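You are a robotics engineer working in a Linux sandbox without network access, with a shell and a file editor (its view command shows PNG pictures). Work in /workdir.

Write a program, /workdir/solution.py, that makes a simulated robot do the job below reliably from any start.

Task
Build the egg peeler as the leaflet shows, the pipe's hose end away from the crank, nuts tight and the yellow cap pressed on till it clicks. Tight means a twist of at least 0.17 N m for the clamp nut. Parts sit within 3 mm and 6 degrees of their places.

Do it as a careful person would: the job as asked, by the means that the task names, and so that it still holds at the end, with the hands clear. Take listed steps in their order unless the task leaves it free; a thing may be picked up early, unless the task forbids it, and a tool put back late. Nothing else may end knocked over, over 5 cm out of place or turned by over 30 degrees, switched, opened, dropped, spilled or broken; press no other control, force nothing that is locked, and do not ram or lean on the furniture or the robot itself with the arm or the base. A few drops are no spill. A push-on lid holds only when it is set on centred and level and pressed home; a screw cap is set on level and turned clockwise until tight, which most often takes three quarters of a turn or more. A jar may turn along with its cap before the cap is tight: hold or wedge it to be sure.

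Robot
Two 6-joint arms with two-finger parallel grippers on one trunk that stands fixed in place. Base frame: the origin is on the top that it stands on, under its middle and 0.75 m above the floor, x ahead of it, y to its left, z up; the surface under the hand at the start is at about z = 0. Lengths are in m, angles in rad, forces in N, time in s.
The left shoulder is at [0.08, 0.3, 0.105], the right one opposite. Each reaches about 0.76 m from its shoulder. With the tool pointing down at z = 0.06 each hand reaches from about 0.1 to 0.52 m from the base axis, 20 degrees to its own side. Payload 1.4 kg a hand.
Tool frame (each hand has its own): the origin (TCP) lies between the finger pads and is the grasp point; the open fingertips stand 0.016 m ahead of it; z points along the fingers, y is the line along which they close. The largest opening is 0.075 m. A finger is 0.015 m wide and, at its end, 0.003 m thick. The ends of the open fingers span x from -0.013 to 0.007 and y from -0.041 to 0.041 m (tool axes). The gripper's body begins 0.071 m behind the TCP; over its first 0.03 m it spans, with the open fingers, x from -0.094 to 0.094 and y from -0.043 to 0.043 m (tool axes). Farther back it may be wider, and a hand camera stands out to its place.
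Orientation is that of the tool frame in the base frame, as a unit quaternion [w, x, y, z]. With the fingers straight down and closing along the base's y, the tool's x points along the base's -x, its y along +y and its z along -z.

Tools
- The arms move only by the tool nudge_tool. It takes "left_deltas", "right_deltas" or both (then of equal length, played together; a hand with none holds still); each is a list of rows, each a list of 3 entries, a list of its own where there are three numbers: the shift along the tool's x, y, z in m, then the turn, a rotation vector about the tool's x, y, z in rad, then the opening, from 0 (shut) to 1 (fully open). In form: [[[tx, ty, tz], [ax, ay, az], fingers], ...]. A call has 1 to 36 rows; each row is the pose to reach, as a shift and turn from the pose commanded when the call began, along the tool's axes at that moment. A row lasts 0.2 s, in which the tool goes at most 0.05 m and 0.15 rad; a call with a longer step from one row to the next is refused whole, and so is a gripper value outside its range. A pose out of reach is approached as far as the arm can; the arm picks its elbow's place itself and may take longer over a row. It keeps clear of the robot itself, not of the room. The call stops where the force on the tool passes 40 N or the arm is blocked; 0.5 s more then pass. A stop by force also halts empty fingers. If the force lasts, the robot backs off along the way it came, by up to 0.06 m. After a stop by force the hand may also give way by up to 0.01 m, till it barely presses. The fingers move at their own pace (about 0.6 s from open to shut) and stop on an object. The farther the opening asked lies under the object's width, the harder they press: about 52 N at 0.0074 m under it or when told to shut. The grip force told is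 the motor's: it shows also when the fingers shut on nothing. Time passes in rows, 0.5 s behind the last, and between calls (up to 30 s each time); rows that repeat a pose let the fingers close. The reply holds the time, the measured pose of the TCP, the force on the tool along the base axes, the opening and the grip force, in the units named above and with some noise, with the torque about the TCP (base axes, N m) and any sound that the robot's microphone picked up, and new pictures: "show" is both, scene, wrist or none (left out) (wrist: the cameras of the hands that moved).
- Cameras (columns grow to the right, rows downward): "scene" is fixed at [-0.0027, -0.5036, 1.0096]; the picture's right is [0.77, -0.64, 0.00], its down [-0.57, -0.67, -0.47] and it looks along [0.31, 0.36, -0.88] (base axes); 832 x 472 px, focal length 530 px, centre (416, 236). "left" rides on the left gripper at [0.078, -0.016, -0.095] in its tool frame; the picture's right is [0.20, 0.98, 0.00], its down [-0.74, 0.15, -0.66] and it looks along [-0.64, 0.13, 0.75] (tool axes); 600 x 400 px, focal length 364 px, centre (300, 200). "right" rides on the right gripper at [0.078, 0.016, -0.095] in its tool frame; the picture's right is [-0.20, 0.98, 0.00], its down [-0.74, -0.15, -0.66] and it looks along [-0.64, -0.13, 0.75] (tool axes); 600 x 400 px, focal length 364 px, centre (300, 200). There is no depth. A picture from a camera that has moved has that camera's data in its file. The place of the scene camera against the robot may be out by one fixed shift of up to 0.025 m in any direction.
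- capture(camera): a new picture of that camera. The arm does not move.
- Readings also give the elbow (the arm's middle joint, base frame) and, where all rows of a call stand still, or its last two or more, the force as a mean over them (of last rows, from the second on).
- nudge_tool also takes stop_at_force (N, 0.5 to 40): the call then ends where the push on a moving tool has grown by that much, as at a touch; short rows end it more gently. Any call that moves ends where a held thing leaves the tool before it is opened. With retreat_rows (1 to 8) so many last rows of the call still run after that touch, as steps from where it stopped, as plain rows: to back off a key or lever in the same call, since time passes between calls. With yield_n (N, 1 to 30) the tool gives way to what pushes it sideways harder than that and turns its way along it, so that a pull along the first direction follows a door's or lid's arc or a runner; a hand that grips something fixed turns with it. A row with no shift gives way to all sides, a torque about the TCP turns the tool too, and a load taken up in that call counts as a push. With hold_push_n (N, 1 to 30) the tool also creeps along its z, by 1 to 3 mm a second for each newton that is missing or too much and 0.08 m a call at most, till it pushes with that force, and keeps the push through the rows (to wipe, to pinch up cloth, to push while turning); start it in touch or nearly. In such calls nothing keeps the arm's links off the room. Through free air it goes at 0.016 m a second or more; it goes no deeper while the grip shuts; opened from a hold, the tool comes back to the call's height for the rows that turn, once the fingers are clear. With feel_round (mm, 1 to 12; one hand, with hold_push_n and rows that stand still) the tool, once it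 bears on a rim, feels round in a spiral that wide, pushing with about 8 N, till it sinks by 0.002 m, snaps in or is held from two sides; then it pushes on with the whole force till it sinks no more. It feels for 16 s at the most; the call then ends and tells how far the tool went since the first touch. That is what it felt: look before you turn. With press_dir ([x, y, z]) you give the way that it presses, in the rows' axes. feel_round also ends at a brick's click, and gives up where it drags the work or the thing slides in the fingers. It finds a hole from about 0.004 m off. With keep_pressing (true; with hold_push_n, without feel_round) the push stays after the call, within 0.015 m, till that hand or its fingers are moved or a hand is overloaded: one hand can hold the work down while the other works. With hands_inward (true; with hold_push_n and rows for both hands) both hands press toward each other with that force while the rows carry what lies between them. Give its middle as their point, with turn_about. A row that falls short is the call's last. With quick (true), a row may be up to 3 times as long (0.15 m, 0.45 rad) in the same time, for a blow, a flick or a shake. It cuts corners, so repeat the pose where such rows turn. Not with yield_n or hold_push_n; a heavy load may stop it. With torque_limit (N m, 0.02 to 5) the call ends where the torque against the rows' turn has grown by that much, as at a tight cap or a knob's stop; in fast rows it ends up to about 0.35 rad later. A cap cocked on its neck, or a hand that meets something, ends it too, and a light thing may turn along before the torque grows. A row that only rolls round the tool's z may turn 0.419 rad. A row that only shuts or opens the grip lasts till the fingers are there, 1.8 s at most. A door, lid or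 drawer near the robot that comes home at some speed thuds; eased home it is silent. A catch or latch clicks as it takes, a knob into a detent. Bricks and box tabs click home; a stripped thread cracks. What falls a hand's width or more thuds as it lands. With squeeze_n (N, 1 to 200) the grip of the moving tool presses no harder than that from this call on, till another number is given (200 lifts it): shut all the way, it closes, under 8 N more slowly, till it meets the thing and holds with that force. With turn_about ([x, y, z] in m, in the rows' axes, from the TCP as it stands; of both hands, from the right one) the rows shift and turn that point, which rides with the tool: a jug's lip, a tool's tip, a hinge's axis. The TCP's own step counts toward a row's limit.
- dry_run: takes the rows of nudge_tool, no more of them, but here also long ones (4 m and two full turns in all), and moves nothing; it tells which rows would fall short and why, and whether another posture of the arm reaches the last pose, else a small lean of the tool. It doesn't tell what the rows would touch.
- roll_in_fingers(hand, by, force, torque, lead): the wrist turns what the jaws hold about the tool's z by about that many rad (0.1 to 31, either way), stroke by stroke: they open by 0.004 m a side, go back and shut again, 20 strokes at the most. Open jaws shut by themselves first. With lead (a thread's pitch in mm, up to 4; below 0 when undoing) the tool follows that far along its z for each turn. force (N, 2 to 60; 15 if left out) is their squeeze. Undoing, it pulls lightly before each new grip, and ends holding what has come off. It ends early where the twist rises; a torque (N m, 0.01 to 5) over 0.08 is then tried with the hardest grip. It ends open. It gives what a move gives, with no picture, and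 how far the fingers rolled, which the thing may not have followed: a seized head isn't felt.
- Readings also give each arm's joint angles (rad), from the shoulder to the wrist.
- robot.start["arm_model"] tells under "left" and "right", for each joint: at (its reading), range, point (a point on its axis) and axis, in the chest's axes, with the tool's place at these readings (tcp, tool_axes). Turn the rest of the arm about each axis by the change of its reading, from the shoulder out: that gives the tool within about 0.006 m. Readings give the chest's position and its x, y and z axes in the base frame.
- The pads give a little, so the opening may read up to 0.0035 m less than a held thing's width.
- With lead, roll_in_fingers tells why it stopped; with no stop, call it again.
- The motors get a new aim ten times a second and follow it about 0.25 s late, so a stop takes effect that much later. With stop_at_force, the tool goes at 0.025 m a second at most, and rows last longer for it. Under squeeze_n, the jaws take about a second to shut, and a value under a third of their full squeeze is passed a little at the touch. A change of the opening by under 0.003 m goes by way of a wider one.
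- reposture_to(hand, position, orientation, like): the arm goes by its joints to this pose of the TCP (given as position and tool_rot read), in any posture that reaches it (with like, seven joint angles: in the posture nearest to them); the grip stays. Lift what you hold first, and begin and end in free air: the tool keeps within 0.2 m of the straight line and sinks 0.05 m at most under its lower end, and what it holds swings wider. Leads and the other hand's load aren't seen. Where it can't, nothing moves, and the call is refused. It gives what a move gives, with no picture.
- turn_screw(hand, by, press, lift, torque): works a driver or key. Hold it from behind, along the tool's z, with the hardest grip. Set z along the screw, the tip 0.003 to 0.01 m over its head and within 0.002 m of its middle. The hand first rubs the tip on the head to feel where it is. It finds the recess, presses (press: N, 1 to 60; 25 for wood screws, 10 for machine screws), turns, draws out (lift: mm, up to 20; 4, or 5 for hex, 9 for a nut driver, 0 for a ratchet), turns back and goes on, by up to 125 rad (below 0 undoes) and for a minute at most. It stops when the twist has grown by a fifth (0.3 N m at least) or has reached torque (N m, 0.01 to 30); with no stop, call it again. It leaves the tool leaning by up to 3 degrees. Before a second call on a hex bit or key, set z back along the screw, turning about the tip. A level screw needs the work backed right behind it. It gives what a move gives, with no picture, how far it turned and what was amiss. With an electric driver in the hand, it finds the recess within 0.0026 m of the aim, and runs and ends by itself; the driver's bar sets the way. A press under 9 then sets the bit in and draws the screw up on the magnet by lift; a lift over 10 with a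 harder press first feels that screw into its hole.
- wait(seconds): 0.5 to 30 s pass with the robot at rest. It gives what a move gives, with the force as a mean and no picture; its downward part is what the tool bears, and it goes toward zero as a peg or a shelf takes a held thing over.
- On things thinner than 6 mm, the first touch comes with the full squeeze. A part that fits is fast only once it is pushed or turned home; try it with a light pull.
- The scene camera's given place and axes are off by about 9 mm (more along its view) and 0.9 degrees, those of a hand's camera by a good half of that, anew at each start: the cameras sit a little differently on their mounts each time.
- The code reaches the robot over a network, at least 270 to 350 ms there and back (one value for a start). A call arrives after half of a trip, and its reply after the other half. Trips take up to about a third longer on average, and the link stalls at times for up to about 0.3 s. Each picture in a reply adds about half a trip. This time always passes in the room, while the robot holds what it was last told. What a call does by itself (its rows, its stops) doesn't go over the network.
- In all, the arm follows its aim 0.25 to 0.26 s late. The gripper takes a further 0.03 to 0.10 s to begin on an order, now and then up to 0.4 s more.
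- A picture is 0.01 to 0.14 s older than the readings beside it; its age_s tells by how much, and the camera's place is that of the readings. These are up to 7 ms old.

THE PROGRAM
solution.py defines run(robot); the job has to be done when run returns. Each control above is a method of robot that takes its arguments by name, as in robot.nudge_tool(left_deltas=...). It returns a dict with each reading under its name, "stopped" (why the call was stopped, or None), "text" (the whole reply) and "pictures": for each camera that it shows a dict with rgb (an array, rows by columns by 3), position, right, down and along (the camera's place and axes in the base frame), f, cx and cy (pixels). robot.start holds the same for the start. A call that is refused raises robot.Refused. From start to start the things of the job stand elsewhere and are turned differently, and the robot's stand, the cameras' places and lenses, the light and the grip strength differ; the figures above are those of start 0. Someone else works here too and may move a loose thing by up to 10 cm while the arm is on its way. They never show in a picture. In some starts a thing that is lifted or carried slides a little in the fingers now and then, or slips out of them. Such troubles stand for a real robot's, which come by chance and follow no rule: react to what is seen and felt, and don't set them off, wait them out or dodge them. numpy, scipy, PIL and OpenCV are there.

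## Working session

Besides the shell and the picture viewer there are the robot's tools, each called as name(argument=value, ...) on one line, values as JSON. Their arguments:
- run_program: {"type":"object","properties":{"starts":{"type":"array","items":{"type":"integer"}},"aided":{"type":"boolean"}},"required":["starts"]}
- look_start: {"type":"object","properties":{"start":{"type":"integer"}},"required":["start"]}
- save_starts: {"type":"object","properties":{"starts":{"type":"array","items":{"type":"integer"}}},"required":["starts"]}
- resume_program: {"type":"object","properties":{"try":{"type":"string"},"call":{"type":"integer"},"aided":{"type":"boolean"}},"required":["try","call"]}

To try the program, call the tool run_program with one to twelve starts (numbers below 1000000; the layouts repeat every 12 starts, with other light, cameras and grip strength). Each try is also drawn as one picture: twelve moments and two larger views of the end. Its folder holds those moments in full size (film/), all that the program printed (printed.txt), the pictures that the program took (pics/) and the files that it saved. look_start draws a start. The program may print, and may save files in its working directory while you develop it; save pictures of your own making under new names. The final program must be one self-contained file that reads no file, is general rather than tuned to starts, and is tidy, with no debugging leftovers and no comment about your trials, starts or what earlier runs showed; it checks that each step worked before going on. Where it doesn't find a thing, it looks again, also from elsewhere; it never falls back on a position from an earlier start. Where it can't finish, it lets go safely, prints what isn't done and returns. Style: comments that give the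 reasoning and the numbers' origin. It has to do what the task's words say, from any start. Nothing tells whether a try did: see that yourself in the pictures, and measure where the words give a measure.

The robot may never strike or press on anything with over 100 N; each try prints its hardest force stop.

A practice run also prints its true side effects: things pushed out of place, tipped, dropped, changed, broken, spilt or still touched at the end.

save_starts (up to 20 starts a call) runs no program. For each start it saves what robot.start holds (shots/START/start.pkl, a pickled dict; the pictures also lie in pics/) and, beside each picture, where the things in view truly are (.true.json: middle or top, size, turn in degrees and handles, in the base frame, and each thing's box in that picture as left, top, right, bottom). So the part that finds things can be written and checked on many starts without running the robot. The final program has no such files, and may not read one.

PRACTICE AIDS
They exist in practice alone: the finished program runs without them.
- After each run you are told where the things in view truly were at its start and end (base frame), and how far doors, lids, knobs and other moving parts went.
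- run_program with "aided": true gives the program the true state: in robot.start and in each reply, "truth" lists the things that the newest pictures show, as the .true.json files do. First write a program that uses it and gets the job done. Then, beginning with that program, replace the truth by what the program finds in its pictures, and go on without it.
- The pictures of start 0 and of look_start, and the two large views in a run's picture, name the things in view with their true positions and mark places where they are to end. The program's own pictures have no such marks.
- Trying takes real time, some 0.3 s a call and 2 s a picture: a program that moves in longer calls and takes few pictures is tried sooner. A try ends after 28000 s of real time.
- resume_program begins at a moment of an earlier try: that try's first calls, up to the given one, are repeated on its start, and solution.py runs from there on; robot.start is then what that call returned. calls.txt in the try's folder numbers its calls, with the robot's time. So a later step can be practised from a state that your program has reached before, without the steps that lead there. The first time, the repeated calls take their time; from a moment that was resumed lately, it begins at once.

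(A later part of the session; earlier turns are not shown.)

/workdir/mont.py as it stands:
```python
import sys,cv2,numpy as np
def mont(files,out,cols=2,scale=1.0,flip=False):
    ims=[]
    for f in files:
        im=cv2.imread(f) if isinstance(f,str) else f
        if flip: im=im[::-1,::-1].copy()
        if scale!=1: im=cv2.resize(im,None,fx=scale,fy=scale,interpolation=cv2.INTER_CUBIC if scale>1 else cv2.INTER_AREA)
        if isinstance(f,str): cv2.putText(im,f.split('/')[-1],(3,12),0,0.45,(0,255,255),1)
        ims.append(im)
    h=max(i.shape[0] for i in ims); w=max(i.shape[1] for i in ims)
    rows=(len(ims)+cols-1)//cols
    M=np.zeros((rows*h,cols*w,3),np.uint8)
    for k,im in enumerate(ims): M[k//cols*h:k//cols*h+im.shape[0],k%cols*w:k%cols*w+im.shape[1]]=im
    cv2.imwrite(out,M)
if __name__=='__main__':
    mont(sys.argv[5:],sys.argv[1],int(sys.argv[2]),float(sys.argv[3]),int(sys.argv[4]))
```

```bash
cd /workdir; cat src/d_kin.py src/e_arm.py src/g_reach.py; cat devtools.py
```

```text
# ---------------------------------------------------------------- kinematics

# Link lengths and joint ranges as robot.start["arm_model"] gives them. The six joints are
# counted here as azimuth, shoulder, elbow, wrist pitch, wrist yaw and roll, with signs chosen
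# so that both arms share one formula.
SIDE = {"left": 1, "right": -1}
BASE = {hand: np.array([0.06, 0.3 * side, 0.0]) for hand, side in SIDE.items()}
SHOULDER_OUT, SHOULDER_UP = 0.02, 0.1049
UPPER_ARM = 0.264
FOREARM, FOREARM_BEND = np.hypot(0.06, 0.245), -np.arctan2(0.06, 0.245)
WRIST_LINK = 0.074
WRIST_IN_TOOL = np.array([-0.044, 0.0, -0.1663])
JOINT_LOW = np.array([-2.58, -1.535, 0.035, -1.535, -1.535, -2.059])
JOINT_HIGH = np.array([2.58, 2.059, 3.054, 1.535, 1.535, 2.059])


def skeleton(hand, q):
    """Shoulder, elbow, wrist pitch joint and wrist centre for joint angles q (..., 6)."""
    slopes = np.cumsum(q[..., 1:4], axis=-1) + [0, FOREARM_BEND, 0]
    lengths = np.array([UPPER_ARM, FOREARM, WRIST_LINK])
    none = np.zeros_like(slopes[..., :1])
    out = SHOULDER_OUT + np.cumsum(np.concatenate([none, lengths * np.sin(slopes)], -1), -1)
    up = SHOULDER_UP + np.cumsum(np.concatenate([none, lengths * np.cos(slopes)], -1), -1)
    return BASE[hand] + np.stack([out * np.cos(q[..., :1]), out * np.sin(q[..., :1]), up], -1)


def tool_pose(hand, q):
    T = (turns(2, q[..., 0]) @ turns(1, q[..., 1:4].sum(-1))
         @ turns(0, q[..., 4]) @ turns(2, q[..., 5]))
    T[..., :3, 3] = skeleton(hand, q)[..., 3, :] - T[..., :3, :3] @ WRIST_IN_TOOL
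    return T


def bend_arm(azimuth, out, up, pitch, yaw, roll):
    """Joint angles that put the wrist centre so far out and up; NaN where it is too far."""
    out = out - SHOULDER_OUT - WRIST_LINK * np.sin(pitch)
    up = up - SHOULDER_UP - WRIST_LINK * np.cos(pitch)
    cosine = (out ** 2 + up ** 2 - UPPER_ARM ** 2 - FOREARM ** 2) / (2 * UPPER_ARM * FOREARM)
    bend = np.arccos(np.where(np.abs(cosine) < 1, cosine, np.nan))
    shoulder = np.arctan2(out, up) - np.arctan2(FOREARM * np.sin(bend),
                                                UPPER_ARM + FOREARM * np.cos(bend))
    elbow = bend - FOREARM_BEND
    return np.stack([azimuth, shoulder, elbow, pitch - shoulder - elbow, yaw, roll], -1)


def joint_angles(hand, T):
    wrist = T[..., :3, 3] + T[..., :3, :3] @ WRIST_IN_TOOL - BASE[hand]
    azimuth = np.arctan2(wrist[..., 1], wrist[..., 0])
    R = turns(2, -azimuth) @ T
    return bend_arm(azimuth, np.hypot(wrist[..., 0], wrist[..., 1]), wrist[..., 2],
                    np.arctan2(R[..., 0, 2], R[..., 2, 2]) % (2 * np.pi),
                    -np.arcsin(np.clip(R[..., 1, 2], -1, 1)), np.arctan2(R[..., 1, 0], R[..., 1, 1]))


def joint_room(q):
    """How far the joint nearest to its limit is from it; below zero, out of reach."""
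    return np.nan_to_num(np.minimum(q - JOINT_LOW, JOINT_HIGH - q).min(-1), nan=-1.0)


def ease(q):
    """How far (rad) a posture is from the joints' ends and from a straight elbow."""
    return np.minimum(joint_room(q), np.nan_to_num(q[..., 2] + FOREARM_BEND) - 0.3)


def camera_mount(hand):
    """The hand camera in the tool frame, as the robot's data sheet gives it."""
    s = -SIDE[hand]
    axes = [[-0.2030 * s, -0.7383, -0.6431], [0.9792, -0.1530 * s, -0.1335 * s], [0, -0.6569, 0.7540]]
    return pose(Rotation.from_matrix(axes).as_matrix(), (0.078, 0.016 * s, -0.095))


# ---------------------------------------------------------------- one arm and its calibration

def sag(hand, q):
    """How far the joints give under the arm's weight, unseen by the motors. The masses (kg) are
    estimates; the give (degrees per N m) was fitted to camera measurements along with them."""
    shoulder, elbow, pitch, wrist = np.moveaxis(skeleton(hand, q), -2, 0)
    T = tool_pose(hand, q)
    gripper = T[..., :3, 3] + T[..., :3, :3] @ np.array([-0.04, 0, -0.11])
    masses = [((shoulder + elbow) / 2, 1.0), ((elbow + pitch) / 2, 1.0), (wrist, 0.6), (gripper, 0.9)]
    outward = turns(2, q[..., 0])[..., :3, 0]
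    moments = [sum(mass * ((X - joint) * outward).sum(-1) for X, mass in masses[k:])
               for k, joint in enumerate((shoulder, elbow, pitch))]
    twist = np.cross(gripper - wrist, -0.9 * EZ)
    yaw_axis = (turns(2, q[..., 0]) @ turns(1, q[..., 1:4].sum(-1)))[..., :3, 0]
    moments += [(twist * yaw_axis).sum(-1), (twist * T[..., :3, 2]).sum(-1)]
    return np.stack([0 * moments[0], *moments], -1) * 9.8 * DEG * np.array([0, 0.08, 0.07, 0.24, 1.18, 2.7])


# What is calibrated for each arm, and how much it is expected to be off: the zeros of the six
# joints, the camera's mount (shift and turn), and the shift and tilt of the arm's foot.
ERROR_SPREAD = np.r_[np.array([0.5, 0.4, 0.4, 3, 2.2, 3]) * DEG, [0.5 * MM] * 3, [0.25 * DEG] * 3,
                     [2.5 * MM] * 3, [0.35 * DEG] * 2]
FOOT_TILT = np.array([0, -1.2 * DEG])  # the part of that tilt which every calibration finds


class Arm:
    """The state of one arm. `joints` and `aim` are in the motors' terms, which are some degrees
    off; `true_tool` and `joints_for` translate between those and true poses."""

    def __init__(self, hand, start):
        self.hand = hand
        self.read(start)
        self.aim = self.reading
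        self.unsure = False  # whether a stop has left the robot's own aim some millimetres off that
        self.first_joints = self.joints
        self.measured_mount = camera_mount(hand)
        self.set_errors(np.zeros(len(ERROR_SPREAD)))
        self.opening = 1.0
        self.load = None  # the thing in the fingers
        self.hold = None  # its pose in the tool frame
        self.width = 0.0  # the opening at which they closed on it
        self.taken_at = None  # and the tool's pose at that time
        self.setbacks = []  # tool poses at which something did not work

    def read(self, reply):
        w, x, y, z = reply[self.hand + "_tool_rot"]
        R = Rotation.from_quat([x, y, z, w]).as_matrix()
        picture = reply.get("pictures", {}).get(self.hand)
        if picture is not None:  # the camera's axes are told with one more digit than the tool's
            axes = np.transpose([picture["right"], picture["down"], picture["along"]])
            R = Rotation.from_matrix(axes).as_matrix() @ camera_mount(self.hand)[:3, :3].T
        self.reading = pose(R, reply[self.hand + "_position"])
        self.joints = joint_angles(self.hand, self.reading)
        self.motors = reply[self.hand + "_joint angles"]
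        self.gap = reply[self.hand + "_finger_gap"]
        self.force = np.array(reply[self.hand + "_contact_force"])
        self.torque = np.array(reply[self.hand + "_wrist_torque"])

    def set_errors(self, errors):
        self.errors = errors
        errors = errors * ERROR_SPREAD
        self.zeros = errors[:6]
        self.mount = nudged(self.measured_mount, errors[6:12])
        self.foot = pose(rot(np.r_[FOOT_TILT + errors[15:], 0]))
        # The readings are true, within millimetres, for the TCP in its starting posture.
        off = tool_pose(self.hand, self.first_joints) - self.true_tool(self.first_joints)
        self.foot[:3, 3] = off[:3, 3] + errors[12:15]

    def true_tool(self, q):
        return self.foot @ tool_pose(self.hand, q + self.zeros + sag(self.hand, q))

    def joints_for(self, T):
        q = joint_angles(self.hand, inv(self.foot) @ T) - self.zeros
        return q - sag(self.hand, q)

    def ease(self, q):
        """The joints' ends hold both for what the motors count and for where the joints truly
        stand; the latter may use 0.02 of the 0.035 rad that the stated ranges keep in hand."""
        return np.minimum(ease(q), ease(joint_angles(self.hand, self.true_tool(q))) + 0.02)

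    @property
    def tool(self):
        return self.true_tool(self.joints)

    def reluctance(self, tools):
        """A cost for poses within some 3 cm and 15 degrees of one that has failed, or under it."""
        cost = np.zeros(len(tools))
        for T in self.setbacks:
            scale = np.array([[0.37, 0.37, 0.37, size] for size in (0.03, 0.03, 0.15)])
            apart = (((tools - T)[:, :3] / scale) ** 2).sum((1, 2))
            cost += 5 * np.exp(-apart)
        return cost

    @property
    def grips(self):
        """Whether shut fingers have anything between them; the thinnest part is 3.8 mm."""
        return self.gap > 1.2 * MM

    def held(self, view):
        """The load as something that hides part of a view."""
        return [(self.load.shape, view.tool @ self.hold)] if self.load else []

    def load_points(self):
        return None if self.load is None else apply(self.hold, self.load.shape.edges[::4, :3])


Sighting = namedtuple("Sighting", "arm joints seen weight")


def sighting(view, match):
    """The frame as one picture shows it."""
    # 0.4 mm and 0.12 degrees are what the model of the arm leaves unexplained.
    variance = np.linalg.inv(match.certainty + leeway(30, 30, 6, 10)) \
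        + np.linalg.inv(leeway(0.4, 0.4, 0.12, 0.12))
    weight = np.linalg.cholesky(np.linalg.inv(variance)).T
    return Sighting(view.arm, view.joints, inv(view.pose) @ match.pose, weight)


def calibrate(arms, sightings):
    """Find the arms' errors with which all sightings agree on where the frame stands, flat on the
    table, and return that place. Weights fall with the residual, so that a wrong sighting
    does little harm."""
    joints, seen, weights = (np.array([getattr(s, name) for s in sightings])
                             for name in ("joints", "seen", "weight"))
    n = len(ERROR_SPREAD) * len(arms)

    def frame_poses(x):
        found = np.zeros_like(seen)
        for arm, errors in zip(arms, np.split(x[:n], len(arms))):
            arm.set_errors(errors)
            own = np.array([s.arm is arm for s in sightings])
            found[own] = arm.true_tool(joints[own]) @ arm.mount @ seen[own]
        return found

    def residuals(x):
        found = frame_poses(x)
        off = np.c_[found[:, :3, 3] - [*x[n:n + 2] * MM, 0], rotvec(found[:, :3, :3] @ rot(-EZ * x[-1] * DEG))]
        return np.r_[(weights @ off[..., None]).ravel(), x[:n]]

    x = np.concatenate([arm.errors for arm in arms])
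    first = frame_poses(x)[0]
    x = np.r_[x, first[:2, 3] / MM, heading(first[:, 0]) / DEG]
    for round_ in range(7):
        r = residuals(x)
        if round_ < 2:
            J = np.transpose([(residuals(x + 0.01 * e) - r) / 0.01 for e in np.eye(len(x))])
        worst = np.linalg.norm(r[:-n].reshape(-1, 6), axis=1)
        w = np.r_[np.repeat(1 / (1 + (worst / 4) ** 2 * (round_ > 0)), 6), np.ones(n)]
        x = x - np.linalg.solve((J.T * w) @ J, (J.T * w) @ r)
    frame_poses(x)
    return shift(*x[-3:-1] * MM) @ turn(EZ, x[-1] * DEG)


# ---------------------------------------------------------------- room for the gripper

FULL_GAP = 0.075
PAD_MIDDLE = 2 * MM  # near their tips, the middle of the pads lies so far along the tool's -x


def points_along(corners, pairs, step):
    ends = np.array(corners, float)[np.array(pairs)]
    return np.vstack([np.linspace(a, b, int(np.linalg.norm(a - b) / step) + 2) for a, b in ends]) * MM


TIP_POINTS = points_along(FINGER_TIP, [(0, 1), (2, 3), (0, 4), (1, 5), (2, 6), (3, 7)], 3.5)
ROOT_POINTS = points_along(FINGER_ROOT + [(-12, 5.7, -12), (-38, 20, -70)],
                           [(0, 4), (1, 5), (2, 6), (3, 7), (8, 9)], 7)
# The body as the data sheet gives it, and the wrist behind it, both 8 mm small sideways.
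BODY_POINTS = MM * np.array([*itertools.product(np.linspace(-86, 86, 10), (-35, -12, 12, 35), (-71,)),
                             *itertools.product((-88, -44, 0, 44, 92), (-38, 38), (-100, -125)),
                             *itertools.product((-84, -4), (-40, 40), (-150, -195))])


def placed(tools, points):
    tools = np.float32(tools)
    return np.float32(points) @ np.swapaxes(tools[..., :3, :3], -1, -2) + tools[..., None, :3, 3]


def clearance(relief, tools, gap, widen, load=None):
    """How high the gripper and its load are over all that stands within `widen` mm of them.
    Where its points are sparser, the relief is widened further to close the gaps."""
    found = [relief.clearance(placed(tools, BODY_POINTS), widen + 10)]
    for side in BOTH:
        finger = tools.copy()
        finger[..., :3, 3] += tools[..., :3, 1] * side * np.asarray(gap)[..., None] / 2
        found += [relief.clearance(placed(finger, TIP_POINTS * [1, side, 1]), widen),
                  relief.clearance(placed(finger, ROOT_POINTS * [1, side, 1]), widen + 2)]
    if load is not None:
        found.append(relief.clearance(placed(tools, load), widen + 2))
    return np.min(found, axis=0)


def arm_clearance(relief, hand, q):
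    """The same for the wrist's joints and the lower half of the forearm, taken as 5 cm thick all round."""
    _, elbow, pitch, wrist = np.moveaxis(skeleton(hand, q), -2, 0)
    return relief.clearance(np.stack([wrist, pitch, 0.6 * pitch + 0.4 * elbow], -2), 50) - 0.05


def crowding(hand, q):
    """How much nearer than is comfortable (m) the arm is to the mast, or the hand to its own
    column and upper arm. Below these distances the robot's dry runs begin to refuse poses."""
    shoulder, elbow, pitch, wrist = np.moveaxis(skeleton(hand, q), -2, 0)
    X = placed(tool_pose(hand, q), MM * np.array([(0, -38, 0), (0, 38, 0), (-70, -38, -60), (-70, 38, -60),
                                                  (-44, 0, -110), (80, -25, -90), (80, 25, -90)]))
    keep = MM * np.array([85, 85, 85, 85, 148, 80, 80])
    arm = [BASE[hand] + 0 * shoulder, shoulder, 0.7 * shoulder + 0.3 * elbow, 0.4 * shoulder + 0.6 * elbow]
    own = [(keep - np.linalg.norm(X - point[..., None, :], axis=-1)).max(-1) for point in arm]
    forearm = np.linalg.norm(np.linspace(elbow, pitch, 7)[..., :2], axis=-1).min(0)
    gripper = np.linalg.norm([wrist[..., :2], X[..., 4, :2]], axis=-1).min(0)
    return np.max([*own, 0.075 - forearm, 0.095 - gripper], axis=0)


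# ---------------------------------------------------------------- grasps

# A pinch is a line through a part on which the pads can close: a point of it (mm), its
# direction, the part's width there, and a cost for being off centre or less firm.
Pinch = namedtuple("Pinch", "centre axis width cost")


def pinches(axis, width, centres, cost=0.0):
    first = np.array(centres[0])
    return [Pinch(c, axis, width, cost + 0.025 * np.linalg.norm(c - first)) for c in centres]


PINCHES = {
    PAN: pinches(EY, 54, [(x, 0, 5) for x in (0, -14, 14, -28, 28)]),
    BLOCK: pinches(EX, 17.9, [(0, y, z) for y in (0, -6, 6) for z in (4, -4)])
    + pinches(EX, 17.9, [(0, y, 4) for y in (-27, 27)], 1.5),
    DRIVE: pinches(EY, 24, [(x, 0, 0) for x in (8, -6, 22, -20, 36)]),
    IDLER: pinches(EY, 24, [(x, 0, 0) for x in (4, -10, 18, -24, 32)]),
    CLAMP: pinches(EX, 7.7, [(0, 0, z) for z in (0, 8, 18)])
    + pinches(EY, 22.6, [(0, 0, z) for z in (4, 16, 26)], 2) + pinches(EZ, 8.3, [(0, 24, -16)], 3),
    NUT: pinches(EY, 22.8, [(0, 0, 0)]) + pinches(EZ, 14, [(0, 0, 0)], 2),
    GUARD: pinches(EY, 3.8, [(x, 0, 10) for x in (0, -14, 14, -28, 28)])
    + pinches(EZ, 41.6, [(x, 0, 0) for x in (0, 20, 40)], 1),
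    SPACER: pinches(EY, 22, [(0, 0, z) for z in (3, 0, 7)]),
    WHEEL: pinches(EY, 23.8, [(0, 0, 5)]) + pinches(EZ, 8, [(-30, 0, -6)], 3),
    CAP: pinches(EY, 19.8, [(0, 0, -1)]),
    PIPE: pinches(EY, 12, [(x, 0, 0) for x in (-12, 2, -26, 16, -40)]),
}


class Grasps:
    """All ways to hold a kind of part: tool poses in its frame, as [grasp, symmetry]. The same
    grasp may be taken under one symmetry and given up under another."""

    TILTS = np.arange(0, 360, 10) * DEG

    def __init__(self, kind):
        tools, self.width, self.cost = [], [], []
        for pinch in PINCHES[kind]:
            for spin, side in itertools.product(self._spins(kind), BOTH):
                y = side * pinch.axis
                x = across(y)[0]
                fan = spin @ pose(np.c_[x, y, np.cross(x, y)], np.array(pinch.centre) * MM) @ turns(1, self.TILTS)
                for back in (4, 8, 11):  # the fingertips reach 16 mm less that past the pinch
                    tools += list(fan @ shift(PAD_MIDDLE, 0, -back * MM))
                    self.width += [pinch.width * MM] * len(fan)
                    self.cost += [pinch.cost + {4: 0, 8: 0.25, 11: 0.8}[back]] * len(fan)
        tools, self.width, self.cost = np.array(tools), np.array(self.width), np.array(self.cost)
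        keep = [self._fits(kind, T, width) for T, width in zip(tools, self.width)]
        self.width, self.cost = self.width[keep], self.cost[keep]
        angles = np.arange(0, 360, 15) * DEG
        spins = [np.eye(4)] if kind.spin is None else turns(int(kind.spin.argmax()), angles)
        self.symmetries = np.array([spin @ twin for twin in kind.twins for spin in spins])
        self.tools = self.symmetries @ tools[keep][:, None]

    @staticmethod
    def _spins(kind):
        """The wheel's hub is round, but its handle makes each way of closing on it another grasp."""
        return turns(2, np.arange(0, 180, 15) * DEG) if kind is WHEEL else [np.eye(4)]

    @staticmethod
    def _fits(kind, T, width):
        finger = np.vstack([TIP_POINTS, ROOT_POINTS])[::2] + [0, width / 2 + 4.5 * MM, 0]
        points = np.vstack([finger, finger * [1, -1, 1], BODY_POINTS[:40]])
        return kind.shape.depth(apply(T, points)).max() < -1.2 * MM


GRASPS = {kind: Grasps(kind) for kind in PARTS}


def grasp_costs(arm, T, tools, gaps, relief, rise, lenient=False):
    """What it costs this arm to have its tool at T @ tools [grasp, symmetry], opened by gaps
    [grasp]; infinite where the hand has no room, or can't also be `rise` higher. Plans keep
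    margins, which a part that is in the fingers already may use up."""
    least_room, least_clearance = (0.005, -2.5 * MM) if lenient else (0.05, 1.2 * MM)
    cost = np.full(tools.shape[:2], np.inf)
    up = T[2, :3] @ tools[..., :3, :3]
    index = np.argwhere((up[..., 2] < 0.1 * lenient - 0.55) & (np.abs(up[..., 1]) < 0.55))
    tools = T @ tools[tuple(index.T)]
    room = np.full(len(tools), np.inf)
    for raised in (shift(z=rise), np.eye(4)):
        q = arm.joints_for(raised @ tools)
        room = np.minimum(np.minimum(room, ease(q)), ease(joint_angles(arm.hand, raised @ tools)) + 0.02)
        index, tools, room, q = (a[room > least_room] for a in (index, tools, room, q))
    gap = gaps[index[:, 0]]
    free = clearance(relief, tools, gap, 0)
    index, tools, room, q, gap, free = (a[free > least_clearance] for a in (index, tools, room, q, gap, free))
    tight = sum(clearance(relief, tools, gap, widen) < above * MM for widen, above in ((2, 2), (5, 3.5)))
    cost[tuple(index.T)] = (0.7 * tight + 2 * (free < 0) + 10 * np.maximum(0.2 - room, 0) + 2 * (1 + tools[:, 2, 2])
                            + 6 * tools[:, 2, 1] ** 2 + 150 * np.maximum(crowding(arm.hand, q) + 0.005, 0)
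                            + 100 * np.clip(-arm_clearance(relief, arm.hand, q), 0, 0.03) + arm.reluctance(tools))
    return cost
from lib import *
OFF={'drive roller':14,'idle roller':3.5,'spray pipe':-15.7}
def true_centre(th):
    k=th.kind; c={'bearing clamp':(0,0,12),'crank wheel':(0,0,10)}.get(k.name,(OFF.get(k.name,0),0,0)); return apply(th.pose,np.array(c)*MM)
def report(sc,TR):
    used=set(); out=[]
    for th in sc.things:
        if th.kind not in PARTS: out.append(f'{th.kind.name[:4]}{th.belief:.2f}@{th.place[0]*1000:.0f},{th.place[1]*1000:.0f},{heading(th.pose[:,0])/DEG:.0f}'); continue
        c=true_centre(th); C=[(np.linalg.norm(c-t['centre']),i) for i,t in enumerate(TR) if t['name']==th.kind.name]
        d,i=min(C) if C else (9,-1); nm=th.kind.name.split()[-1][:4]
        if d<0.02: used.add(i); out.append(f'{nm}{th.belief:.2f}'+(f'({d*1000:.0f})' if d>0.004 else ''))
        else: out.append(f'!!{nm}{th.belief:.2f}@{c[0]*1000:.0f},{c[1]*1000:.0f},{c[2]*1000:.0f}')
    print('  ',' '.join(out)); print('   MISSED',[(t['name'],t['centre']) for i,t in enumerate(TR) if i not in used and t['name'] in KINDS and 'frame' not in t['name']],'lack',[k.name for k in sc.missing(PARTS)])
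class Spy:
    """wraps the robot: keeps replies"""
    def __init__(s,r): s._r=r; s.start=r.start; s.Refused=r.Refused; s.log=[r.start]; s.n=0
    def __getattr__(s,n):
        f=getattr(s._r,n)
        def g(**kw):
            r=f(**kw); s.n+=n!='dry_run'; r['call']=(s.n,n,{k:v for k,v in kw.items() if 'deltas' not in k}); s.log.append(r); return r
        return g
import io
class _P(pickle.Pickler):
    def persistent_id(s,o):
        if isinstance(o,Kind): return ('k',o.name)
        if isinstance(o,Shape):
            for k in KINDS.values():
                if k.shape is o: return ('s',k.name)
            for h,x in FITTED_TRAYS.items():
                if x is o: return ('t',h)
        if isinstance(o,(Spy,Fake)): return ('r',0)
        if isinstance(o,(View,Overhead,Relief)): return ('n',0)
class _U(pickle.Unpickler):
    def persistent_load(s,p): return {'k':lambda:KINDS[p[1]],'s':lambda:KINDS[p[1]].shape,'t':lambda:FITTED_TRAYS[p[1]],'r':lambda:s.robot,'n':lambda:None}[p[0]]()
def save_job(J,f):
    with open(f,'wb') as o: _P(o).dump(J)
def open_job(f,robot):
    with open(f,'rb') as o: u=_U(o); u.robot=robot; J=u.load()
    for a in J.arms: a.__dict__.setdefault('setbacks',[]); a.__dict__.setdefault('width',0.)
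    for p in J.viewpoints.values(): p.__dict__.setdefault('freshness',np.ones(len(p.postures)))
    return J
def views_of(L,J):
    V=[]
    for r in L[1:]:
        for arm in J.arms:
            if arm.hand in r.get('pictures',{}): arm.read(r); V.append(View(r['pictures'][arm.hand],arm,arm.joints,arm.gap)); V[-1].n=r['call'][0]
    return V
import traceback
def short_trace(e):
    fr=traceback.extract_tb(e.__traceback__); print('EXC',repr(e)[:300],' < '.join(f'{f.name}:{f.lineno}' for f in fr[::-1][:5]),'|',fr[-1].line)
def resumed(robot,f,n):
    robot=Spy(robot); robot.n=n; J=open_job('/workdir/runs/'+f,robot); return robot,J
def mark(J,name=None):
    save_job(J,f'job{J.robot.n}.pkl'); print('MARK',J.robot.n,name or '')
def last_truth(robot,name):
    for r in robot.log[::-1]:
        T=[t for t in r.get('truth',[]) if name in t['name']]
        if T: return [(t['centre'],t['yaw'],t.get('tilt')) for t in T]
def dump(robot): pickle.dump(robot.log,open('log.pkl','wb'))
import lib, copy as _copy
class Spy2(Spy):
    """also snapshots the job at every picture, keeps pictures as JPEG, logs notes to a file"""
    job=None
    def __getattr__(s,n):
        f=getattr(s._r,n)
        def g(**kw):
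            r=f(**kw); s.n+=n!='dry_run'; q=dict(r); q['call']=(s.n,n,{k:(v if 'deltas' not in k else (len(v),v[-1])) for k,v in kw.items()}); s.t=r.get('t',getattr(s,'t',0))
            if r.get('pictures'):
                q['pictures']={h:dict(p,rgb=cv2.imencode('.jpg',p['rgb'],[cv2.IMWRITE_JPEG_QUALITY,96,cv2.IMWRITE_JPEG_SAMPLING_FACTOR,cv2.IMWRITE_JPEG_SAMPLING_FACTOR_444])[1]) for h,p in r['pictures'].items()}
                J=_copy.copy(s.job); J.viewpoints={}; J.pictures=None; J.sightings=[]; b=io.BytesIO(); _P(b).dump(J); q['job']=b.getvalue()
            if r.get('heard') or (r.get('stopped') and 'torque' not in r['stopped'] and 'amount asked' not in r['stopped']): lib.note('   !',r.get('heard') or '',(r.get('stopped') or '')[:150])
            q['aims']={a.hand:a.aim for a in s.job.arms}; q['rows']={k:v for k,v in kw.items() if 'deltas' in k}; s.write(q); s.last=r; return r
        return g
    def write(s,q):
        with open('log.pkl','ab') as f: pickle.dump(q,f)
ALLSTEPS=[st for steps in STAGES for st in steps]
_pid=_P.persistent_id; _pl=_U.persistent_load
_P.persistent_id=lambda s,o: ('st',ALLSTEPS.index(o)) if isinstance(o,Step) else _pid(s,o)
_U.persistent_load=lambda s,p: ALLSTEPS[p[1]] if p[0]=='st' else _pl(s,p)
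def state(L,n,back=0):
    """job and views at the last picture call <= n"""
    r=[r for r in L[1:] if 'job' in r and r['call'][0]<=n][-1-back]; u=_U(io.BytesIO(r['job'])); u.robot=None; J=u.load(); V=[]
    for arm in J.arms:
        arm.read(r)
        if arm.hand in r['pictures']: V.append(View(dict(r['pictures'][arm.hand],rgb=cv2.imdecode(r['pictures'][arm.hand]['rgb'],1)),arm,arm.joints,arm.gap))
    J.reply=r
    return J,V
def load_log(run):
    f=open(glob.glob(f'/workdir/runs/{run}/log.pkl')[0],'rb'); L=[]
    while True:
        try: L.append(pickle.load(f))
        except Exception: return L[0] if isinstance(L[0],list) else L
def drive(robot,quick=0,stages=None,final=True,then=None):
    spy=Spy2(robot); out=open('notes.txt','w',buffering=1); brief=[]; lib.QUICK=quick
    def note_(*a):
        s=' '.join((f'{x:.2f}' if isinstance(x,(float,np.floating)) else '['+' '.join(f'{y:.1f}' for y in x)+']' if isinstance(x,np.ndarray) else str(x)) for x in a)
        out.write(f'{spy.n} {spy.__dict__.get("t",0):.0f} {s}\n')
        if a[0]=='TROUBLE': brief.append(f'{spy.n}:{str(a[1])[:70]}')
    lib.note=note_; t0=time.time()
    J=spy.job=Job(spy); spy.write({k:v for k,v in robot.start.items() if k!='pictures'})
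    try:
        J.survey(); note_('SURVEYED',[(t.kind.name.split()[-1],int(t.place[0]*1000),int(t.place[1]*1000),round(t.belief,2)) for t in J.scene.things],'lack',[k.name for k in J.scene.missing(PARTS)])
        for i,steps in enumerate(STAGES):
        if then: then(J)
    except Exception as e:
        short_trace(e); out.write(traceback.format_exc())
    try:
        J.stand_clear()
        if final:
            for k in range(2): J.look_at(around(apply(J.scene.frame.pose,FRAME.shape.body),0.02),J.arms)
            J.park(J.arms)
    except Exception as e: short_trace(e)
    print('done',len(J.done),'calls',spy.n,'t',spy.t,'real',int(time.time()-t0),'|',' | '.join(brief)[:600])
```

```bash
cd /workdir; awk '$1>=400 && $1<=450' runs/026_start2/notes.txt | cut -c1-220; echo ======; awk '$1>=400 && $1<=615' runs/026_start9/notes.txt | cut -c1-200
```

```text
406 957  down [1.1 -0.4 -0.2 0.3 -0.1 -0.0] [1.1 0.7 0.2] 
407 958   load 0.51 0.20 [-0.1 -0.0 -0.0 0.1 0.4 -0.0]
411 964   frame 0.54 0.45 [0.8 -0.3 0.0 -0.0 0.0 -0.1]
411 964  seated spacer 0.76 0.62 [-0.4 -0.1 0.7 -0.0 -0.4 0.0]
411 964 STAGE 7 done rss 648
413 970  see crank wheel right 0.68 1.00 [-0.6 -0.6 0.0 0.2 0.3 -0.8]
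413 970 PICK crank wheel right 3.20 [501.1 -381.5 12.8] [1.0 1.7 16.0] [0.0 1.1 -9.9] False
415 973  see crank wheel right 0.67 1.00 [-0.2 0.1 -0.1 0.1 0.1 0.3]
421 983    settle [-0.3 -0.9 -12.2 -0.4 1.0 0.2] [-3.1 8.6 9.6 13.4 -1.2 10.9] [-0.6 -0.1 8.3] [-0.4 1.1 -0.1] 
421 983 TROUBLE the hand does not get where it should
425 991  see crank wheel right 0.75 0.87 [-8.5 -0.2 -0.4 -0.2 -0.7 6.9]
425 991 PICK crank wheel right 3.23 [492.4 -381.6 12.3] [0.0 2.0 16.0] [-0.0 1.1 -9.9] False
427 994  see crank wheel right 0.68 1.00 [-0.5 0.0 0.4 0.1 0.0 0.6]
431 1000    settle [-1.2 0.7 -6.4 -0.1 1.0 0.2] [-2.8 9.4 7.6 14.6 -1.2 4.7] [-0.8 -0.3 2.3] [0.5 -0.5 0.1] 
431 1000 TROUBLE the hand does not get where it should
435 1010  see crank wheel right 0.73 0.81 [-5.8 -8.1 -4.2 -6.0 0.3 -2.3]
435 1010 PICK crank wheel right 5.68 [486.1 -389.7 8.5] [1.0 1.7 16.0] [-0.1 0.0 -10.0] False
437 1019  see crank wheel right 0.70 1.00 [0.2 -1.9 -0.2 -0.7 -0.5 -1.0]
440 1024  gap 22.10 23.80 off [0.5 0.4 0.6 0.1 -0.0 0.2]
444 1039   load 0.62 0.81 [0.6 0.5 -0.4 -0.1 0.5 -0.5]
444 1039   frame 0.55 0.75 [-0.7 0.1 -0.2 -0.1 -0.2 0.0]
446 1042   load 0.61 0.82 [0.1 0.1 -0.1 -0.1 0.2 -0.6]
446 1042   frame 0.52 0.68 [0.3 -0.3 -0.3 -0.0 -0.0 -0.0]
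447 1044   off [0.0 0.4 0.8 0.0 -0.0 0.1]
======
402 1038  down [1.3 0.1 2.2 -0.0 -0.4 -0.0] [0.0 0.2 0.2] 
403 1039   load 0.66 0.35 [0.3 -0.1 -0.4 -0.1 1.1 0.0]
407 1046   frame 0.56 0.41 [0.1 0.5 0.0 0.1 0.1 0.2]
407 1046  seated spacer 0.80 0.62 [-0.3 0.3 0.6 -0.3 -0.7 -0.0]
407 1046 STAGE 7 done rss 591
410 1059  see crank wheel right 0.77 1.00 [0.6 2.3 -0.4 -0.3 0.5 0.8]
410 1059 PICK crank wheel right 5.56 [533.2 -199.2 8.1] [0.0 -0.1 16.2] [-0.0 1.7 -9.9] [320.0 -200.0 18.0]
412 1062  see crank wheel right 0.73 1.00 [-0.1 -0.7 -0.2 0.0 -0.1 -0.8]
416 1068    settle [1.6 -2.8 -9.4 -1.3 0.2 0.0] [0.7 8.8 9.0 13.8 -1.8 16.7] [-0.8 -0.4 4.8] [0.2 1.0 -0.1] 
416 1068 TROUBLE the hand does not get where it should
420 1077  see crank wheel right 0.73 1.00 [8.7 0.3 0.4 0.2 -0.2 -1.6]
420 1077 PICK crank wheel right 6.56 [541.8 -199.6 8.4] [2.0 1.9 15.8] [1.3 2.0 -9.7] False
422 1080  see crank wheel right 0.70 0.98 [0.4 -1.3 -0.6 0.1 0.0 -0.1]
431 1094    settle [0.0 -1.4 -3.3 -0.3 -0.0 0.1] [0.9 9.8 8.0 12.4 -1.8 6.9] [0.9 0.1 1.5] [-0.4 0.3 0.2] 
431 1094 TROUBLE the hand does not get where it should
435 1107  see crank wheel right 0.74 1.00 [-0.2 0.4 0.9 -0.2 0.2 0.2]
435 1107 PICK crank wheel right 6.47 [542.0 -200.5 8.7] [-0.1 0.0 16.2] [1.1 -1.3 -9.9] [320.0 -200.0 18.0]
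437 1110  see crank wheel right 0.76 1.00 [-0.3 0.4 -0.5 -0.1 -0.1 0.0]
444 1121  gap 22.30 23.80 off [-0.6 1.1 1.2 0.2 0.1 -0.1]
448 1134   load 0.60 0.75 [0.2 -0.3 -0.3 -0.3 0.5 -0.1]
450 1137   load 0.58 0.75 [0.0 -0.0 -0.0 -0.0 -0.0 0.3]
457 1148 SET crank wheel [320.0 -200.0 18.0] [-1.5 3.1 0.1 0.5 -0.1 0.1] 
462 1159  see crank wheel right 0.87 1.00 [-0.3 5.5 -0.2 -0.1 -0.4 -5.2]
462 1159 PICK crank wheel right 1.94 [319.7 -194.5 17.8] [-1.0 -3.6 15.5] [1.8 4.7 -8.7] False
464 1162  see crank wheel right 0.80 1.00 [-0.2 -0.1 0.1 0.0 0.0 0.0]
473 1176  gap 22.00 23.80 off [-0.9 2.0 0.4 0.4 0.2 0.0]
477 1195   load 0.70 0.80 [0.5 -1.6 0.4 0.1 -0.2 -0.7]
477 1195   frame 0.64 0.62 [-0.2 0.5 0.4 -0.1 -0.5 -0.2]
479 1198   load 0.73 0.81 [-0.2 -0.1 0.2 0.3 -0.1 0.2]
479 1198   frame 0.62 0.53 [0.1 -0.3 0.1 -0.0 -0.1 0.0]
483 1204   off [-1.1 1.0 0.0 -0.0 0.5 -0.0]
484 1206  down [-1.7 2.7 33.6 0.5 0.5 -0.1] [0.4 -0.2 -1.5] 
485 1207   load 0.75 0.81 [-0.0 -0.0 0.0 0.1 0.0 -0.1]
487 1216  wriggled [-1.2 0.9 31.1 0.4 0.7 0.1] [-0.4 -2.1 -1.0] 
488 1218  down [-1.4 1.2 30.1 0.5 0.4 0.1] [0.9 0.5 0.0] 
489 1219   load 0.74 0.80 [0.0 0.0 0.0 0.1 -0.1 -0.1]
491 1229  wriggled [-0.8 0.8 29.6 0.0 0.1 0.1] [0.4 -0.5 -0.5] 
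492 1230  down [-0.9 0.7 29.6 0.1 0.1 -0.0] [0.6 -0.6 -0.1] 
493 1231   load 0.74 0.80 [0.0 -0.0 0.0 0.1 0.0 -0.1]
497 1237   load 0.73 0.81 [-0.0 0.0 0.0 -0.0 0.0 -0.2]
497 1237   frame 0.66 0.61 [1.4 -0.9 0.1 -0.0 -0.1 -0.2]
499 1240   load 0.73 0.81 [-0.0 -0.0 -0.0 0.1 0.0 0.0]
499 1240   frame 0.65 0.51 [-0.4 0.1 0.0 -0.0 -0.0 0.0]
503 1246   off [-1.1 1.7 1.1 0.2 0.2 -0.2]
504 1248  down [-0.5 3.3 34.1 0.5 0.4 -0.2] [-0.6 0.2 0.6] 
505 1249   load 0.73 0.80 [0.0 -0.0 -0.0 0.1 -0.0 -0.1]
507 1258  wriggled [-2.1 1.3 32.1 0.2 0.8 0.2] [0.2 -1.1 -1.1] 
509 1261  down [-1.3 0.9 28.7 0.1 0.3 0.1] [-0.6 0.4 -0.1] 
510 1262   load 0.74 0.80 [-0.0 0.0 0.0 0.1 -0.0 -0.1]
512 1272  wriggled [-0.9 0.6 28.0 -0.2 0.2 0.2] [-0.4 -3.0 -2.0] 
513 1273  down [-1.1 0.7 26.6 -0.0 0.1 0.1] [-0.4 -1.9 -0.4] 
514 1274   load 0.73 0.81 [0.0 -0.0 0.0 0.1 0.0 -0.2]
518 1280   load 0.73 0.81 [-0.0 0.0 0.0 0.0 0.0 -0.1]
518 1280   frame 0.66 0.61 [0.1 -0.1 -0.0 0.0 -0.0 0.0]
520 1284   load 0.73 0.81 [0.0 -0.0 -0.0 0.0 -0.0 -0.0]
520 1284   frame 0.63 0.52 [0.2 -0.0 0.1 -0.0 -0.0 0.0]
524 1290   off [-1.5 1.0 1.3 0.2 0.3 -0.3]
527 1294  down [-1.8 2.6 30.6 0.4 0.6 -0.4] [-0.1 -0.5 0.9] 
528 1295   load 0.73 0.81 [-0.0 -0.0 -0.0 0.1 -0.0 -0.1]
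530 1304  wriggled [-2.4 1.5 29.7 0.4 0.3 0.1] [0.5 0.6 0.3] 
531 1306  down [-1.9 1.6 29.5 0.4 0.3 -0.0] [1.5 -1.1 0.4] 
532 1307   load 0.74 0.81 [-0.0 -0.0 0.0 0.1 -0.0 -0.2]
534 1316  wriggled [-2.1 1.0 28.8 0.1 0.3 0.2] [-0.6 -1.0 -1.2] 
535 1318  down [-1.6 0.7 28.1 0.1 0.2 0.2] [0.8 -1.0 0.6] 
536 1319   load 0.73 0.80 [0.1 0.0 -0.1 0.1 0.0 -0.2]
538 1322 TROUBLE the crank wheel does not go onto its seat
539 1323   load 0.73 0.80 [-0.0 0.0 0.1 -0.0 0.1 -0.1]
542 1340   load 0.76 0.80 [0.0 0.0 -0.1 0.0 -0.1 -0.4]
544 1344   load 0.77 0.80 [0.0 0.0 -0.1 0.0 -0.0 -0.0]
548 1350 SET crank wheel [319.5 -194.6 17.9] [-1.4 1.9 0.3 0.2 0.1 -0.2] 
554 1365  see crank wheel right 0.77 0.98 [-6.1 3.5 -0.5 0.2 -0.2 1.2]
554 1365 PICK crank wheel right 2.54 [313.4 -191.2 17.5] [-0.5 -1.9 16.0] [0.0 0.0 -10.0] False
556 1368  see crank wheel right 0.72 1.00 [-0.0 0.2 -0.2 -0.1 0.0 -0.2]
560 1375    settle [-1.4 -1.7 -10.8 -0.5 1.2 0.1] [5.1 1.8 18.8 10.9 0.2 -7.5] [-1.6 -0.1 10.6] [0.3 -1.9 0.2] 
560 1375 TROUBLE the hand does not get where it should
564 1383  see crank wheel right 0.79 1.00 [-6.4 0.7 0.5 -0.2 -0.1 0.5]
564 1383 PICK crank wheel right 2.52 [306.9 -190.2 17.7] [1.8 0.5 16.0] [-3.3 -0.7 -9.4] False
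566 1386  see crank wheel right 0.78 1.00 [-0.3 0.5 0.3 -0.1 0.3 0.1]
576 1402  gap 22.50 23.80 off [-1.1 1.5 1.3 0.1 0.1 -0.1]
579 1411   load 0.61 0.76 [0.7 1.5 0.2 -0.1 0.1 0.2]
581 1415   frame 0.53 0.35 [-1.7 -0.3 0.2 -0.0 0.0 0.4]
583 1418   load 0.63 0.76 [0.0 0.1 -0.1 -0.0 -0.1 0.2]
583 1418   frame 0.53 0.15 [0.3 -0.6 -0.2 -0.0 0.1 -0.0]
587 1424   off [-1.0 0.3 0.6 -0.1 0.3 0.2]
590 1429  down [-1.0 1.5 27.1 0.3 0.2 -0.0] [0.0 -0.3 1.0] 
591 1430   load 0.63 0.76 [0.0 0.0 0.0 -0.0 0.0 0.1]
593 1440  wriggled [-0.6 1.0 25.4 -0.1 0.3 -0.1] [0.6 -0.2 0.4] 
595 1443  down [-1.3 1.5 21.6 -0.2 0.4 -0.1] [1.9 0.1 -0.5] 
596 1444   load 0.62 0.76 [-0.0 0.0 0.0 0.0 0.0 0.0]
598 1453  wriggled [-1.3 1.2 19.5 -0.2 0.7 -0.2] [-0.1 0.4 0.0] 
601 1458  down [-1.4 1.6 1.3 0.1 0.2 -0.3] [-0.4 -1.0 0.1] 
602 1459   load 0.62 0.73 [0.0 -0.0 0.0 -0.0 -0.1 -0.1]
606 1466   frame 0.58 0.18 [-0.7 0.7 -0.4 -0.2 0.0 -0.2]
606 1466  seated crank wheel 0.75 0.90 [0.1 0.2 -1.2 -0.4 0.3 6.1]
608 1469   frame 0.59 0.26 [0.6 -0.6 0.1 -0.1 0.1 0.1]
608 1469  seated crank wheel 0.78 0.91 [0.0 0.3 -1.2 -0.4 0.3 5.8]
609 1471 TROUBLE the crank wheel is not down on its seat
613 1488  see crank wheel left 0.79 0.95 [0.0 -0.5 -0.8 0.5 0.1 0.4]
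613 1488 PICK crank wheel left 1.11 [266.3 -38.7 82.4] [0.5 -1.8 16.0] [3.1 1.3 -9.4] False
615 1491  see crank wheel left 0.76 0.95 [0.3 -0.1 -0.2 0.0 -0.1 0.1]
```

```bash
cd /workdir; cat src/b_models.py; cat show.py
```

```text
# ---------------------------------------------------------------- the kit
# Sizes are in mm, measured on the parts. The frame's origin is on the table under the middle
# of its plate, with x toward the crank; most other origins are at the part's middle.

PIERS, STUD_Y, ROLLER_Y, GUARD_Y, SPINDLE_XY = (-125, 45), 47, 13, 35, (113, -13)
PLATE_TOP, PIER_TOP, STUD_TOP, SLOT_FLOOR, BOSS_TOP, SPINDLE_TOP = 16, 49.6, 99.6, 60.5, 48, 105.4
BOTH = (-1, 1)


def frame_shape():
    solids = [box((-149.5, 149.5), (-64.5, 64.5), (4, PLATE_TOP)),
              post(*SPINDLE_XY, 10.75, (PLATE_TOP, BOSS_TOP)),
              post(*SPINDLE_XY, 4.9, (BOSS_TOP, SPINDLE_TOP), False)]
    for x, inward in zip(PIERS, (1, -1)):
        solids.append(box((x - 10.5, x + 10.5), (-58.5, 58.5), (PLATE_TOP, PIER_TOP)))
        back, wall, mouth = x + inward * np.array([13.2, 15.45, 27.3])
        for side in BOTH:
            y = side * GUARD_Y
            solids += [post(x, side * STUD_Y, 2.7, (PIER_TOP, STUD_TOP), False),
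                       box((back, mouth), (y - 6.6, y + 6.6), (PLATE_TOP, SLOT_FLOOR)),
                       box((back, wall), (y - 6.6, y + 6.6), (SLOT_FLOOR, 82))]
            solids += [box((wall, mouth), (y + 2.8 * s, y + 6.6 * s), (SLOT_FLOOR, 82)) for s in BOTH]
    return Shape(solids)


def pan_shape():
    def wall(xs, ys):
        return hull([(x - lean * np.sign(x), y - lean * np.sign(y), z)
                     for x in xs for y in ys for z, lean in ((-11, 0.5), (13.6, 0))])
    return Shape([box((-72, 72), (-26.6, 26.6), (-14, -11))]
                 + [wall((-72.5, 72.5), (24.7 * s, 27.1 * s)) for s in BOTH]
                 + [wall((70.1 * s, 72.5 * s), (-27.1, 27.1)) for s in BOTH])


def block_shape():
    bar = (-8.95, 8.95)
    middle = [(-8.3, -4.5), (8.3, -4.5), (8.3, 9.2), (5.7, 13), (-5.7, 13), (-8.3, 9.2)]
    outer = [(47, -4.5), (47, 13), (20.3, 13), (17.7, 9.2), (17.7, -4.5)]
    return Shape([box(bar, (-47, 47), (-13, -4.5)), slab(bar, middle)]
                 + [post(0, STUD_Y * s, 11, (-13, 13)) for s in BOTH]
                 + [slab(bar, [(y * s, z) for y, z in outer]) for s in BOTH],
                 [bore(0, STUD_Y * s, z, 3.5) for s in BOTH for z in (-13, 13)])


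def clamp_shape():
    """Its origin is 20 mm over its underside."""
    prong = [(11.3, 30), (11.3, 44), (8.5, 44), (6.7, 41), (6.7, 30)]
    return Shape([box((-8.9, 8.9), (-47, 47), (-20, -11.7)),
                  box((-3.85, 3.85), (-11.3, 11.3), (-11.7, 30))]
                 + [post(0, STUD_Y * s, 11, (-20, -11.7)) for s in BOTH]
                 + [slab((-3.85, 3.85), [(y * s, z) for y, z in prong]) for s in BOTH],
                 [bore(0, STUD_Y * s, z, 3.35) for s in BOTH for z in (-20, -11.7)])


def shaft(radius, span, painted=True):
    return rod(EX, (0, 0, 0), radius, span, painted)


def roller_shape(driven):
    """Its origin is in the middle of the rubber; the gears are toward +x."""
    solids = [shaft(12, (-73, 73)), shaft(13, (98.2, 106), False),
              shaft(4, (-99.5, 117.6 if driven else 98.2), False)]
    return Shape(solids + [shaft(8.5, (117.6, 127.5), False)] * driven)


def pipe_shape():
    """Its origin is midway between the collars; the hose end is toward -x."""
    return Shape([shaft(6, (-112.1, 93.6)), shaft(6.65, (-123.7, -112.1), False)]
                 + [shaft(9.2, (78 * s - 1.2, 78 * s + 1.2)) for s in BOTH])


def ring_shape(radius, height, hole):
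    return Shape([post(0, 0, radius, (-height / 2, height / 2))],
                 [bore(0, 0, s * height / 2, hole) for s in BOTH])


def wheel_shape():
    """Its origin is on its axis, 10 mm over its underside; the handle is toward +x."""
    return Shape([post(0, 0, 40, (-10, -2)), post(0, 0, 11.9, (-2, 12)),
                  post(31, 0, 6.75, (-2, 30), False)], [bore(0, 0, z, 5.15) for z in (-10, 12)])


def cap_shape():
    return Shape([post(0, 0, 9.9, (-8, 5))])


TRAY_RIM = Shape([box((152, 160), (-125, 125), (8, 29))])


def tray_shape(fittings):
    return Shape([box((-160, 160), (-125, 125), (0, 8)), *TRAY_RIM.solids, *fittings])


def cradles():
    places = [(x, y, 11) for x in (-11, 44) for y in (-73, 97)] + [(101, y, 13) for y in (-73, 50)]
    return [box((x - w, x + w), (y - 4, y + 4), (8, 30), False) for x, y, w in places]


def pegs():
    return ([post(-133, y, 2.5, (8, 17), False) for y in (-90, -30, 30, 90)]
            + [post(-12, 80, 4, (8, 19), False), post(69, -74, 4, (8, 19), False)]
            + [box((x - 8.5, x + 8.5), (y - 4.5, y + 4.5), (8, 20), False) for x in (55, 110) for y in (4, 96)])


def leaflet_shape():
    """An A3 sheet on a stand, leaning back by 29 degrees; the origin is under its lower edge."""
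    return Shape([hull([(x + back, y, z) for x, z in ((0, 2), (147, 267)) for back in (0, 2) for y in (-210, 210)])])


class Kind:
    """A kind of thing. `ups` are the directions of its own that can point up when it lies loose;
    `spin` is the axis about which it is round, `flips` those of half turns that leave it alike.
    `facing` marks furnishings, which are set up with their front toward the robot."""

    def __init__(self, name, shape, colour, count=1, ups=(EZ,), spin=None, flips=(), facing=False):
        self.name, self.shape, self.colour, self.count = name, shape, colour, count
        self.spin, self.facing = spin, facing
        self.twins = [np.eye(4)] + [turn(axis, np.pi) for axis in flips]
        self.radius = np.linalg.norm(shape.corners, axis=1).max()
        self.rests = [pose(swing(up, EZ), (0, 0, -(shape.corners @ unit(up)).min())) for up in ups]

    def nearest(self, T, other):
        """Of the poses that look just like T, the one that is turned least against `other`."""
        options = [T @ twin for twin in self.twins]
        if self.spin is not None:
            options = [pose(swing(other[:3, :3] @ self.spin, A[:3, :3] @ self.spin) @ other[:3, :3], A[:3, 3])
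                       for A in options]
        return max(options, key=lambda A: np.trace(A[:3, :3].T @ other[:3, :3]))

    def rest_like(self, T):
        """The way of lying that T comes nearest to."""
        return min(self.rests, key=lambda rest: min(self.apart(turn(EZ, angle) @ pose(rest[:3, :3]), pose(T[:3, :3]))
                                                    for angle in np.arange(0, 360, 30) * DEG))

    def apart(self, T, other):
        """About how far the points of this kind of thing lie apart in two poses."""
        step = gap_between(self.nearest(T, other), other)
        return np.linalg.norm(step[:3]) + self.radius * np.linalg.norm(step[3:])


FRAME = Kind("frame", frame_shape(), "green")
PAN = Kind("shell pan", pan_shape(), "yellow", 1, (EZ, -EZ, EY), flips=[EZ])
BLOCK = Kind("bearing block", block_shape(), "pale", 2, (EZ, -EZ, EX), flips=[EZ])
DRIVE = Kind("drive roller", roller_shape(True), "orange", spin=EX)
IDLER = Kind("idle roller", roller_shape(False), "blue", spin=EX)
CLAMP = Kind("bearing clamp", clamp_shape(), "pale", 2, (EZ, EX - 0.13 * EZ), flips=[EZ])
NUT = Kind("clamp nut", ring_shape(11.4, 14, 3.1), "dark", 4, (EZ, EX), EZ, [EX])
GUARD = Kind("side guard", Shape([box((-68.6, 68.6), (-1.9, 1.9), (-20.8, 20.8))]), "red", 2,
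             (EZ, EY), flips=[EX, EY, EZ])
SPACER = Kind("spacer", ring_shape(11, 26, 5.4), "pale", 1, (EZ, EX), EZ, [EX])
WHEEL = Kind("crank wheel", wheel_shape(), "teal", 1, (EZ, -EZ - 0.41 * EX))
CAP = Kind("spindle cap", cap_shape(), "yellow", 1, (EZ, EX), EZ)
PIPE = Kind("spray pipe", pipe_shape(), "copper", spin=EX)
PARTS = (PAN, BLOCK, DRIVE, IDLER, CLAMP, NUT, GUARD, SPACER, WHEEL, CAP, PIPE)
TRAY = Kind("tray", tray_shape([]), "wood", 2, facing=True)
FITTED_TRAYS = {"left": tray_shape(cradles()), "right": tray_shape(pegs())}
LEAFLET = Kind("leaflet", leaflet_shape(), "pale", facing=True)
WALL = Shape([box((188, 230), (-700, 700), (0, 500))])  # behind the leaflet, in its axes

# Where the long parts lie on the trays while they are in their cradles and holders (mm).
CRADLED = {DRIVE: [(-11, 12, 26)], IDLER: [(44, 12.5, 26)], PIPE: [(101, -12.7, 28)],
           GUARD: [(55, 50, 31), (110, 50, 31)]}
from devtools import *
import mont
# usage: show.py [-s scale] [-c cols] [-z x0,y0,x1,y1] run:call ...   draws the believed scene over the pictures
a=sys.argv[1:]; opt={'-s':'1','-c':'2','-z':'0,0,600,400','-d':'1'}
while a[0] in opt: opt[a[0]]=a[1]; a=a[2:]
s=float(opt['-s']); x0,y0,x1,y1=(int(int(v)*s) for v in opt['-z'].split(',')); Ls={}; ims=[]
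for x in a:
    if ':' in x: run,x=x.split(':')
    if run not in Ls: Ls[run]=load_log(run)
    L=Ls[run]; J,V=state(L,int(x)); n=J.reply['call'][0]
    later=[r for r in L[1:] if 'job' in r and r['call'][0]>n]
    for v in V:
        items=[(J.scene.assembly(),J.scene.frame.pose)]+[(t.shape,t.pose) for t in J.scene.things if t.kind in PARTS and t.seat is None and not t.held]+v.arm.held(v)
        im=draw(v,[],s,0.8)
        if opt['-d']=='1':
            for sh,T in items:
                E,_=v.edges_of(sh,T,[it for it in items[1:] if it[0] is not sh],2500)
                col=(0,255,255) if v.arm.load and sh is v.arm.load.shape else (255,0,255)
                for u in (v.pixels(apply(T,E[:,:3]))+0.5)*s-0.5: cv2.circle(im,tuple(int(x) for x in np.round(u*16)),7,col,-1,cv2.LINE_AA,4)
        im=im[y0:y1,x0:x1].copy(); cv2.putText(im,f'{run[-7:]}:{n}{v.arm.hand[0]}',(3,14),0,0.5,(0,255,0),1); ims.append(im)
mont.mont(ims,'v/a.png',int(opt['-c']))
```

```bash
cd /workdir; python show.py -s 1.2 -c 2 026_start2:415 425 026_start9:412 479 485 556 && echo ok
```

```text
ok
```

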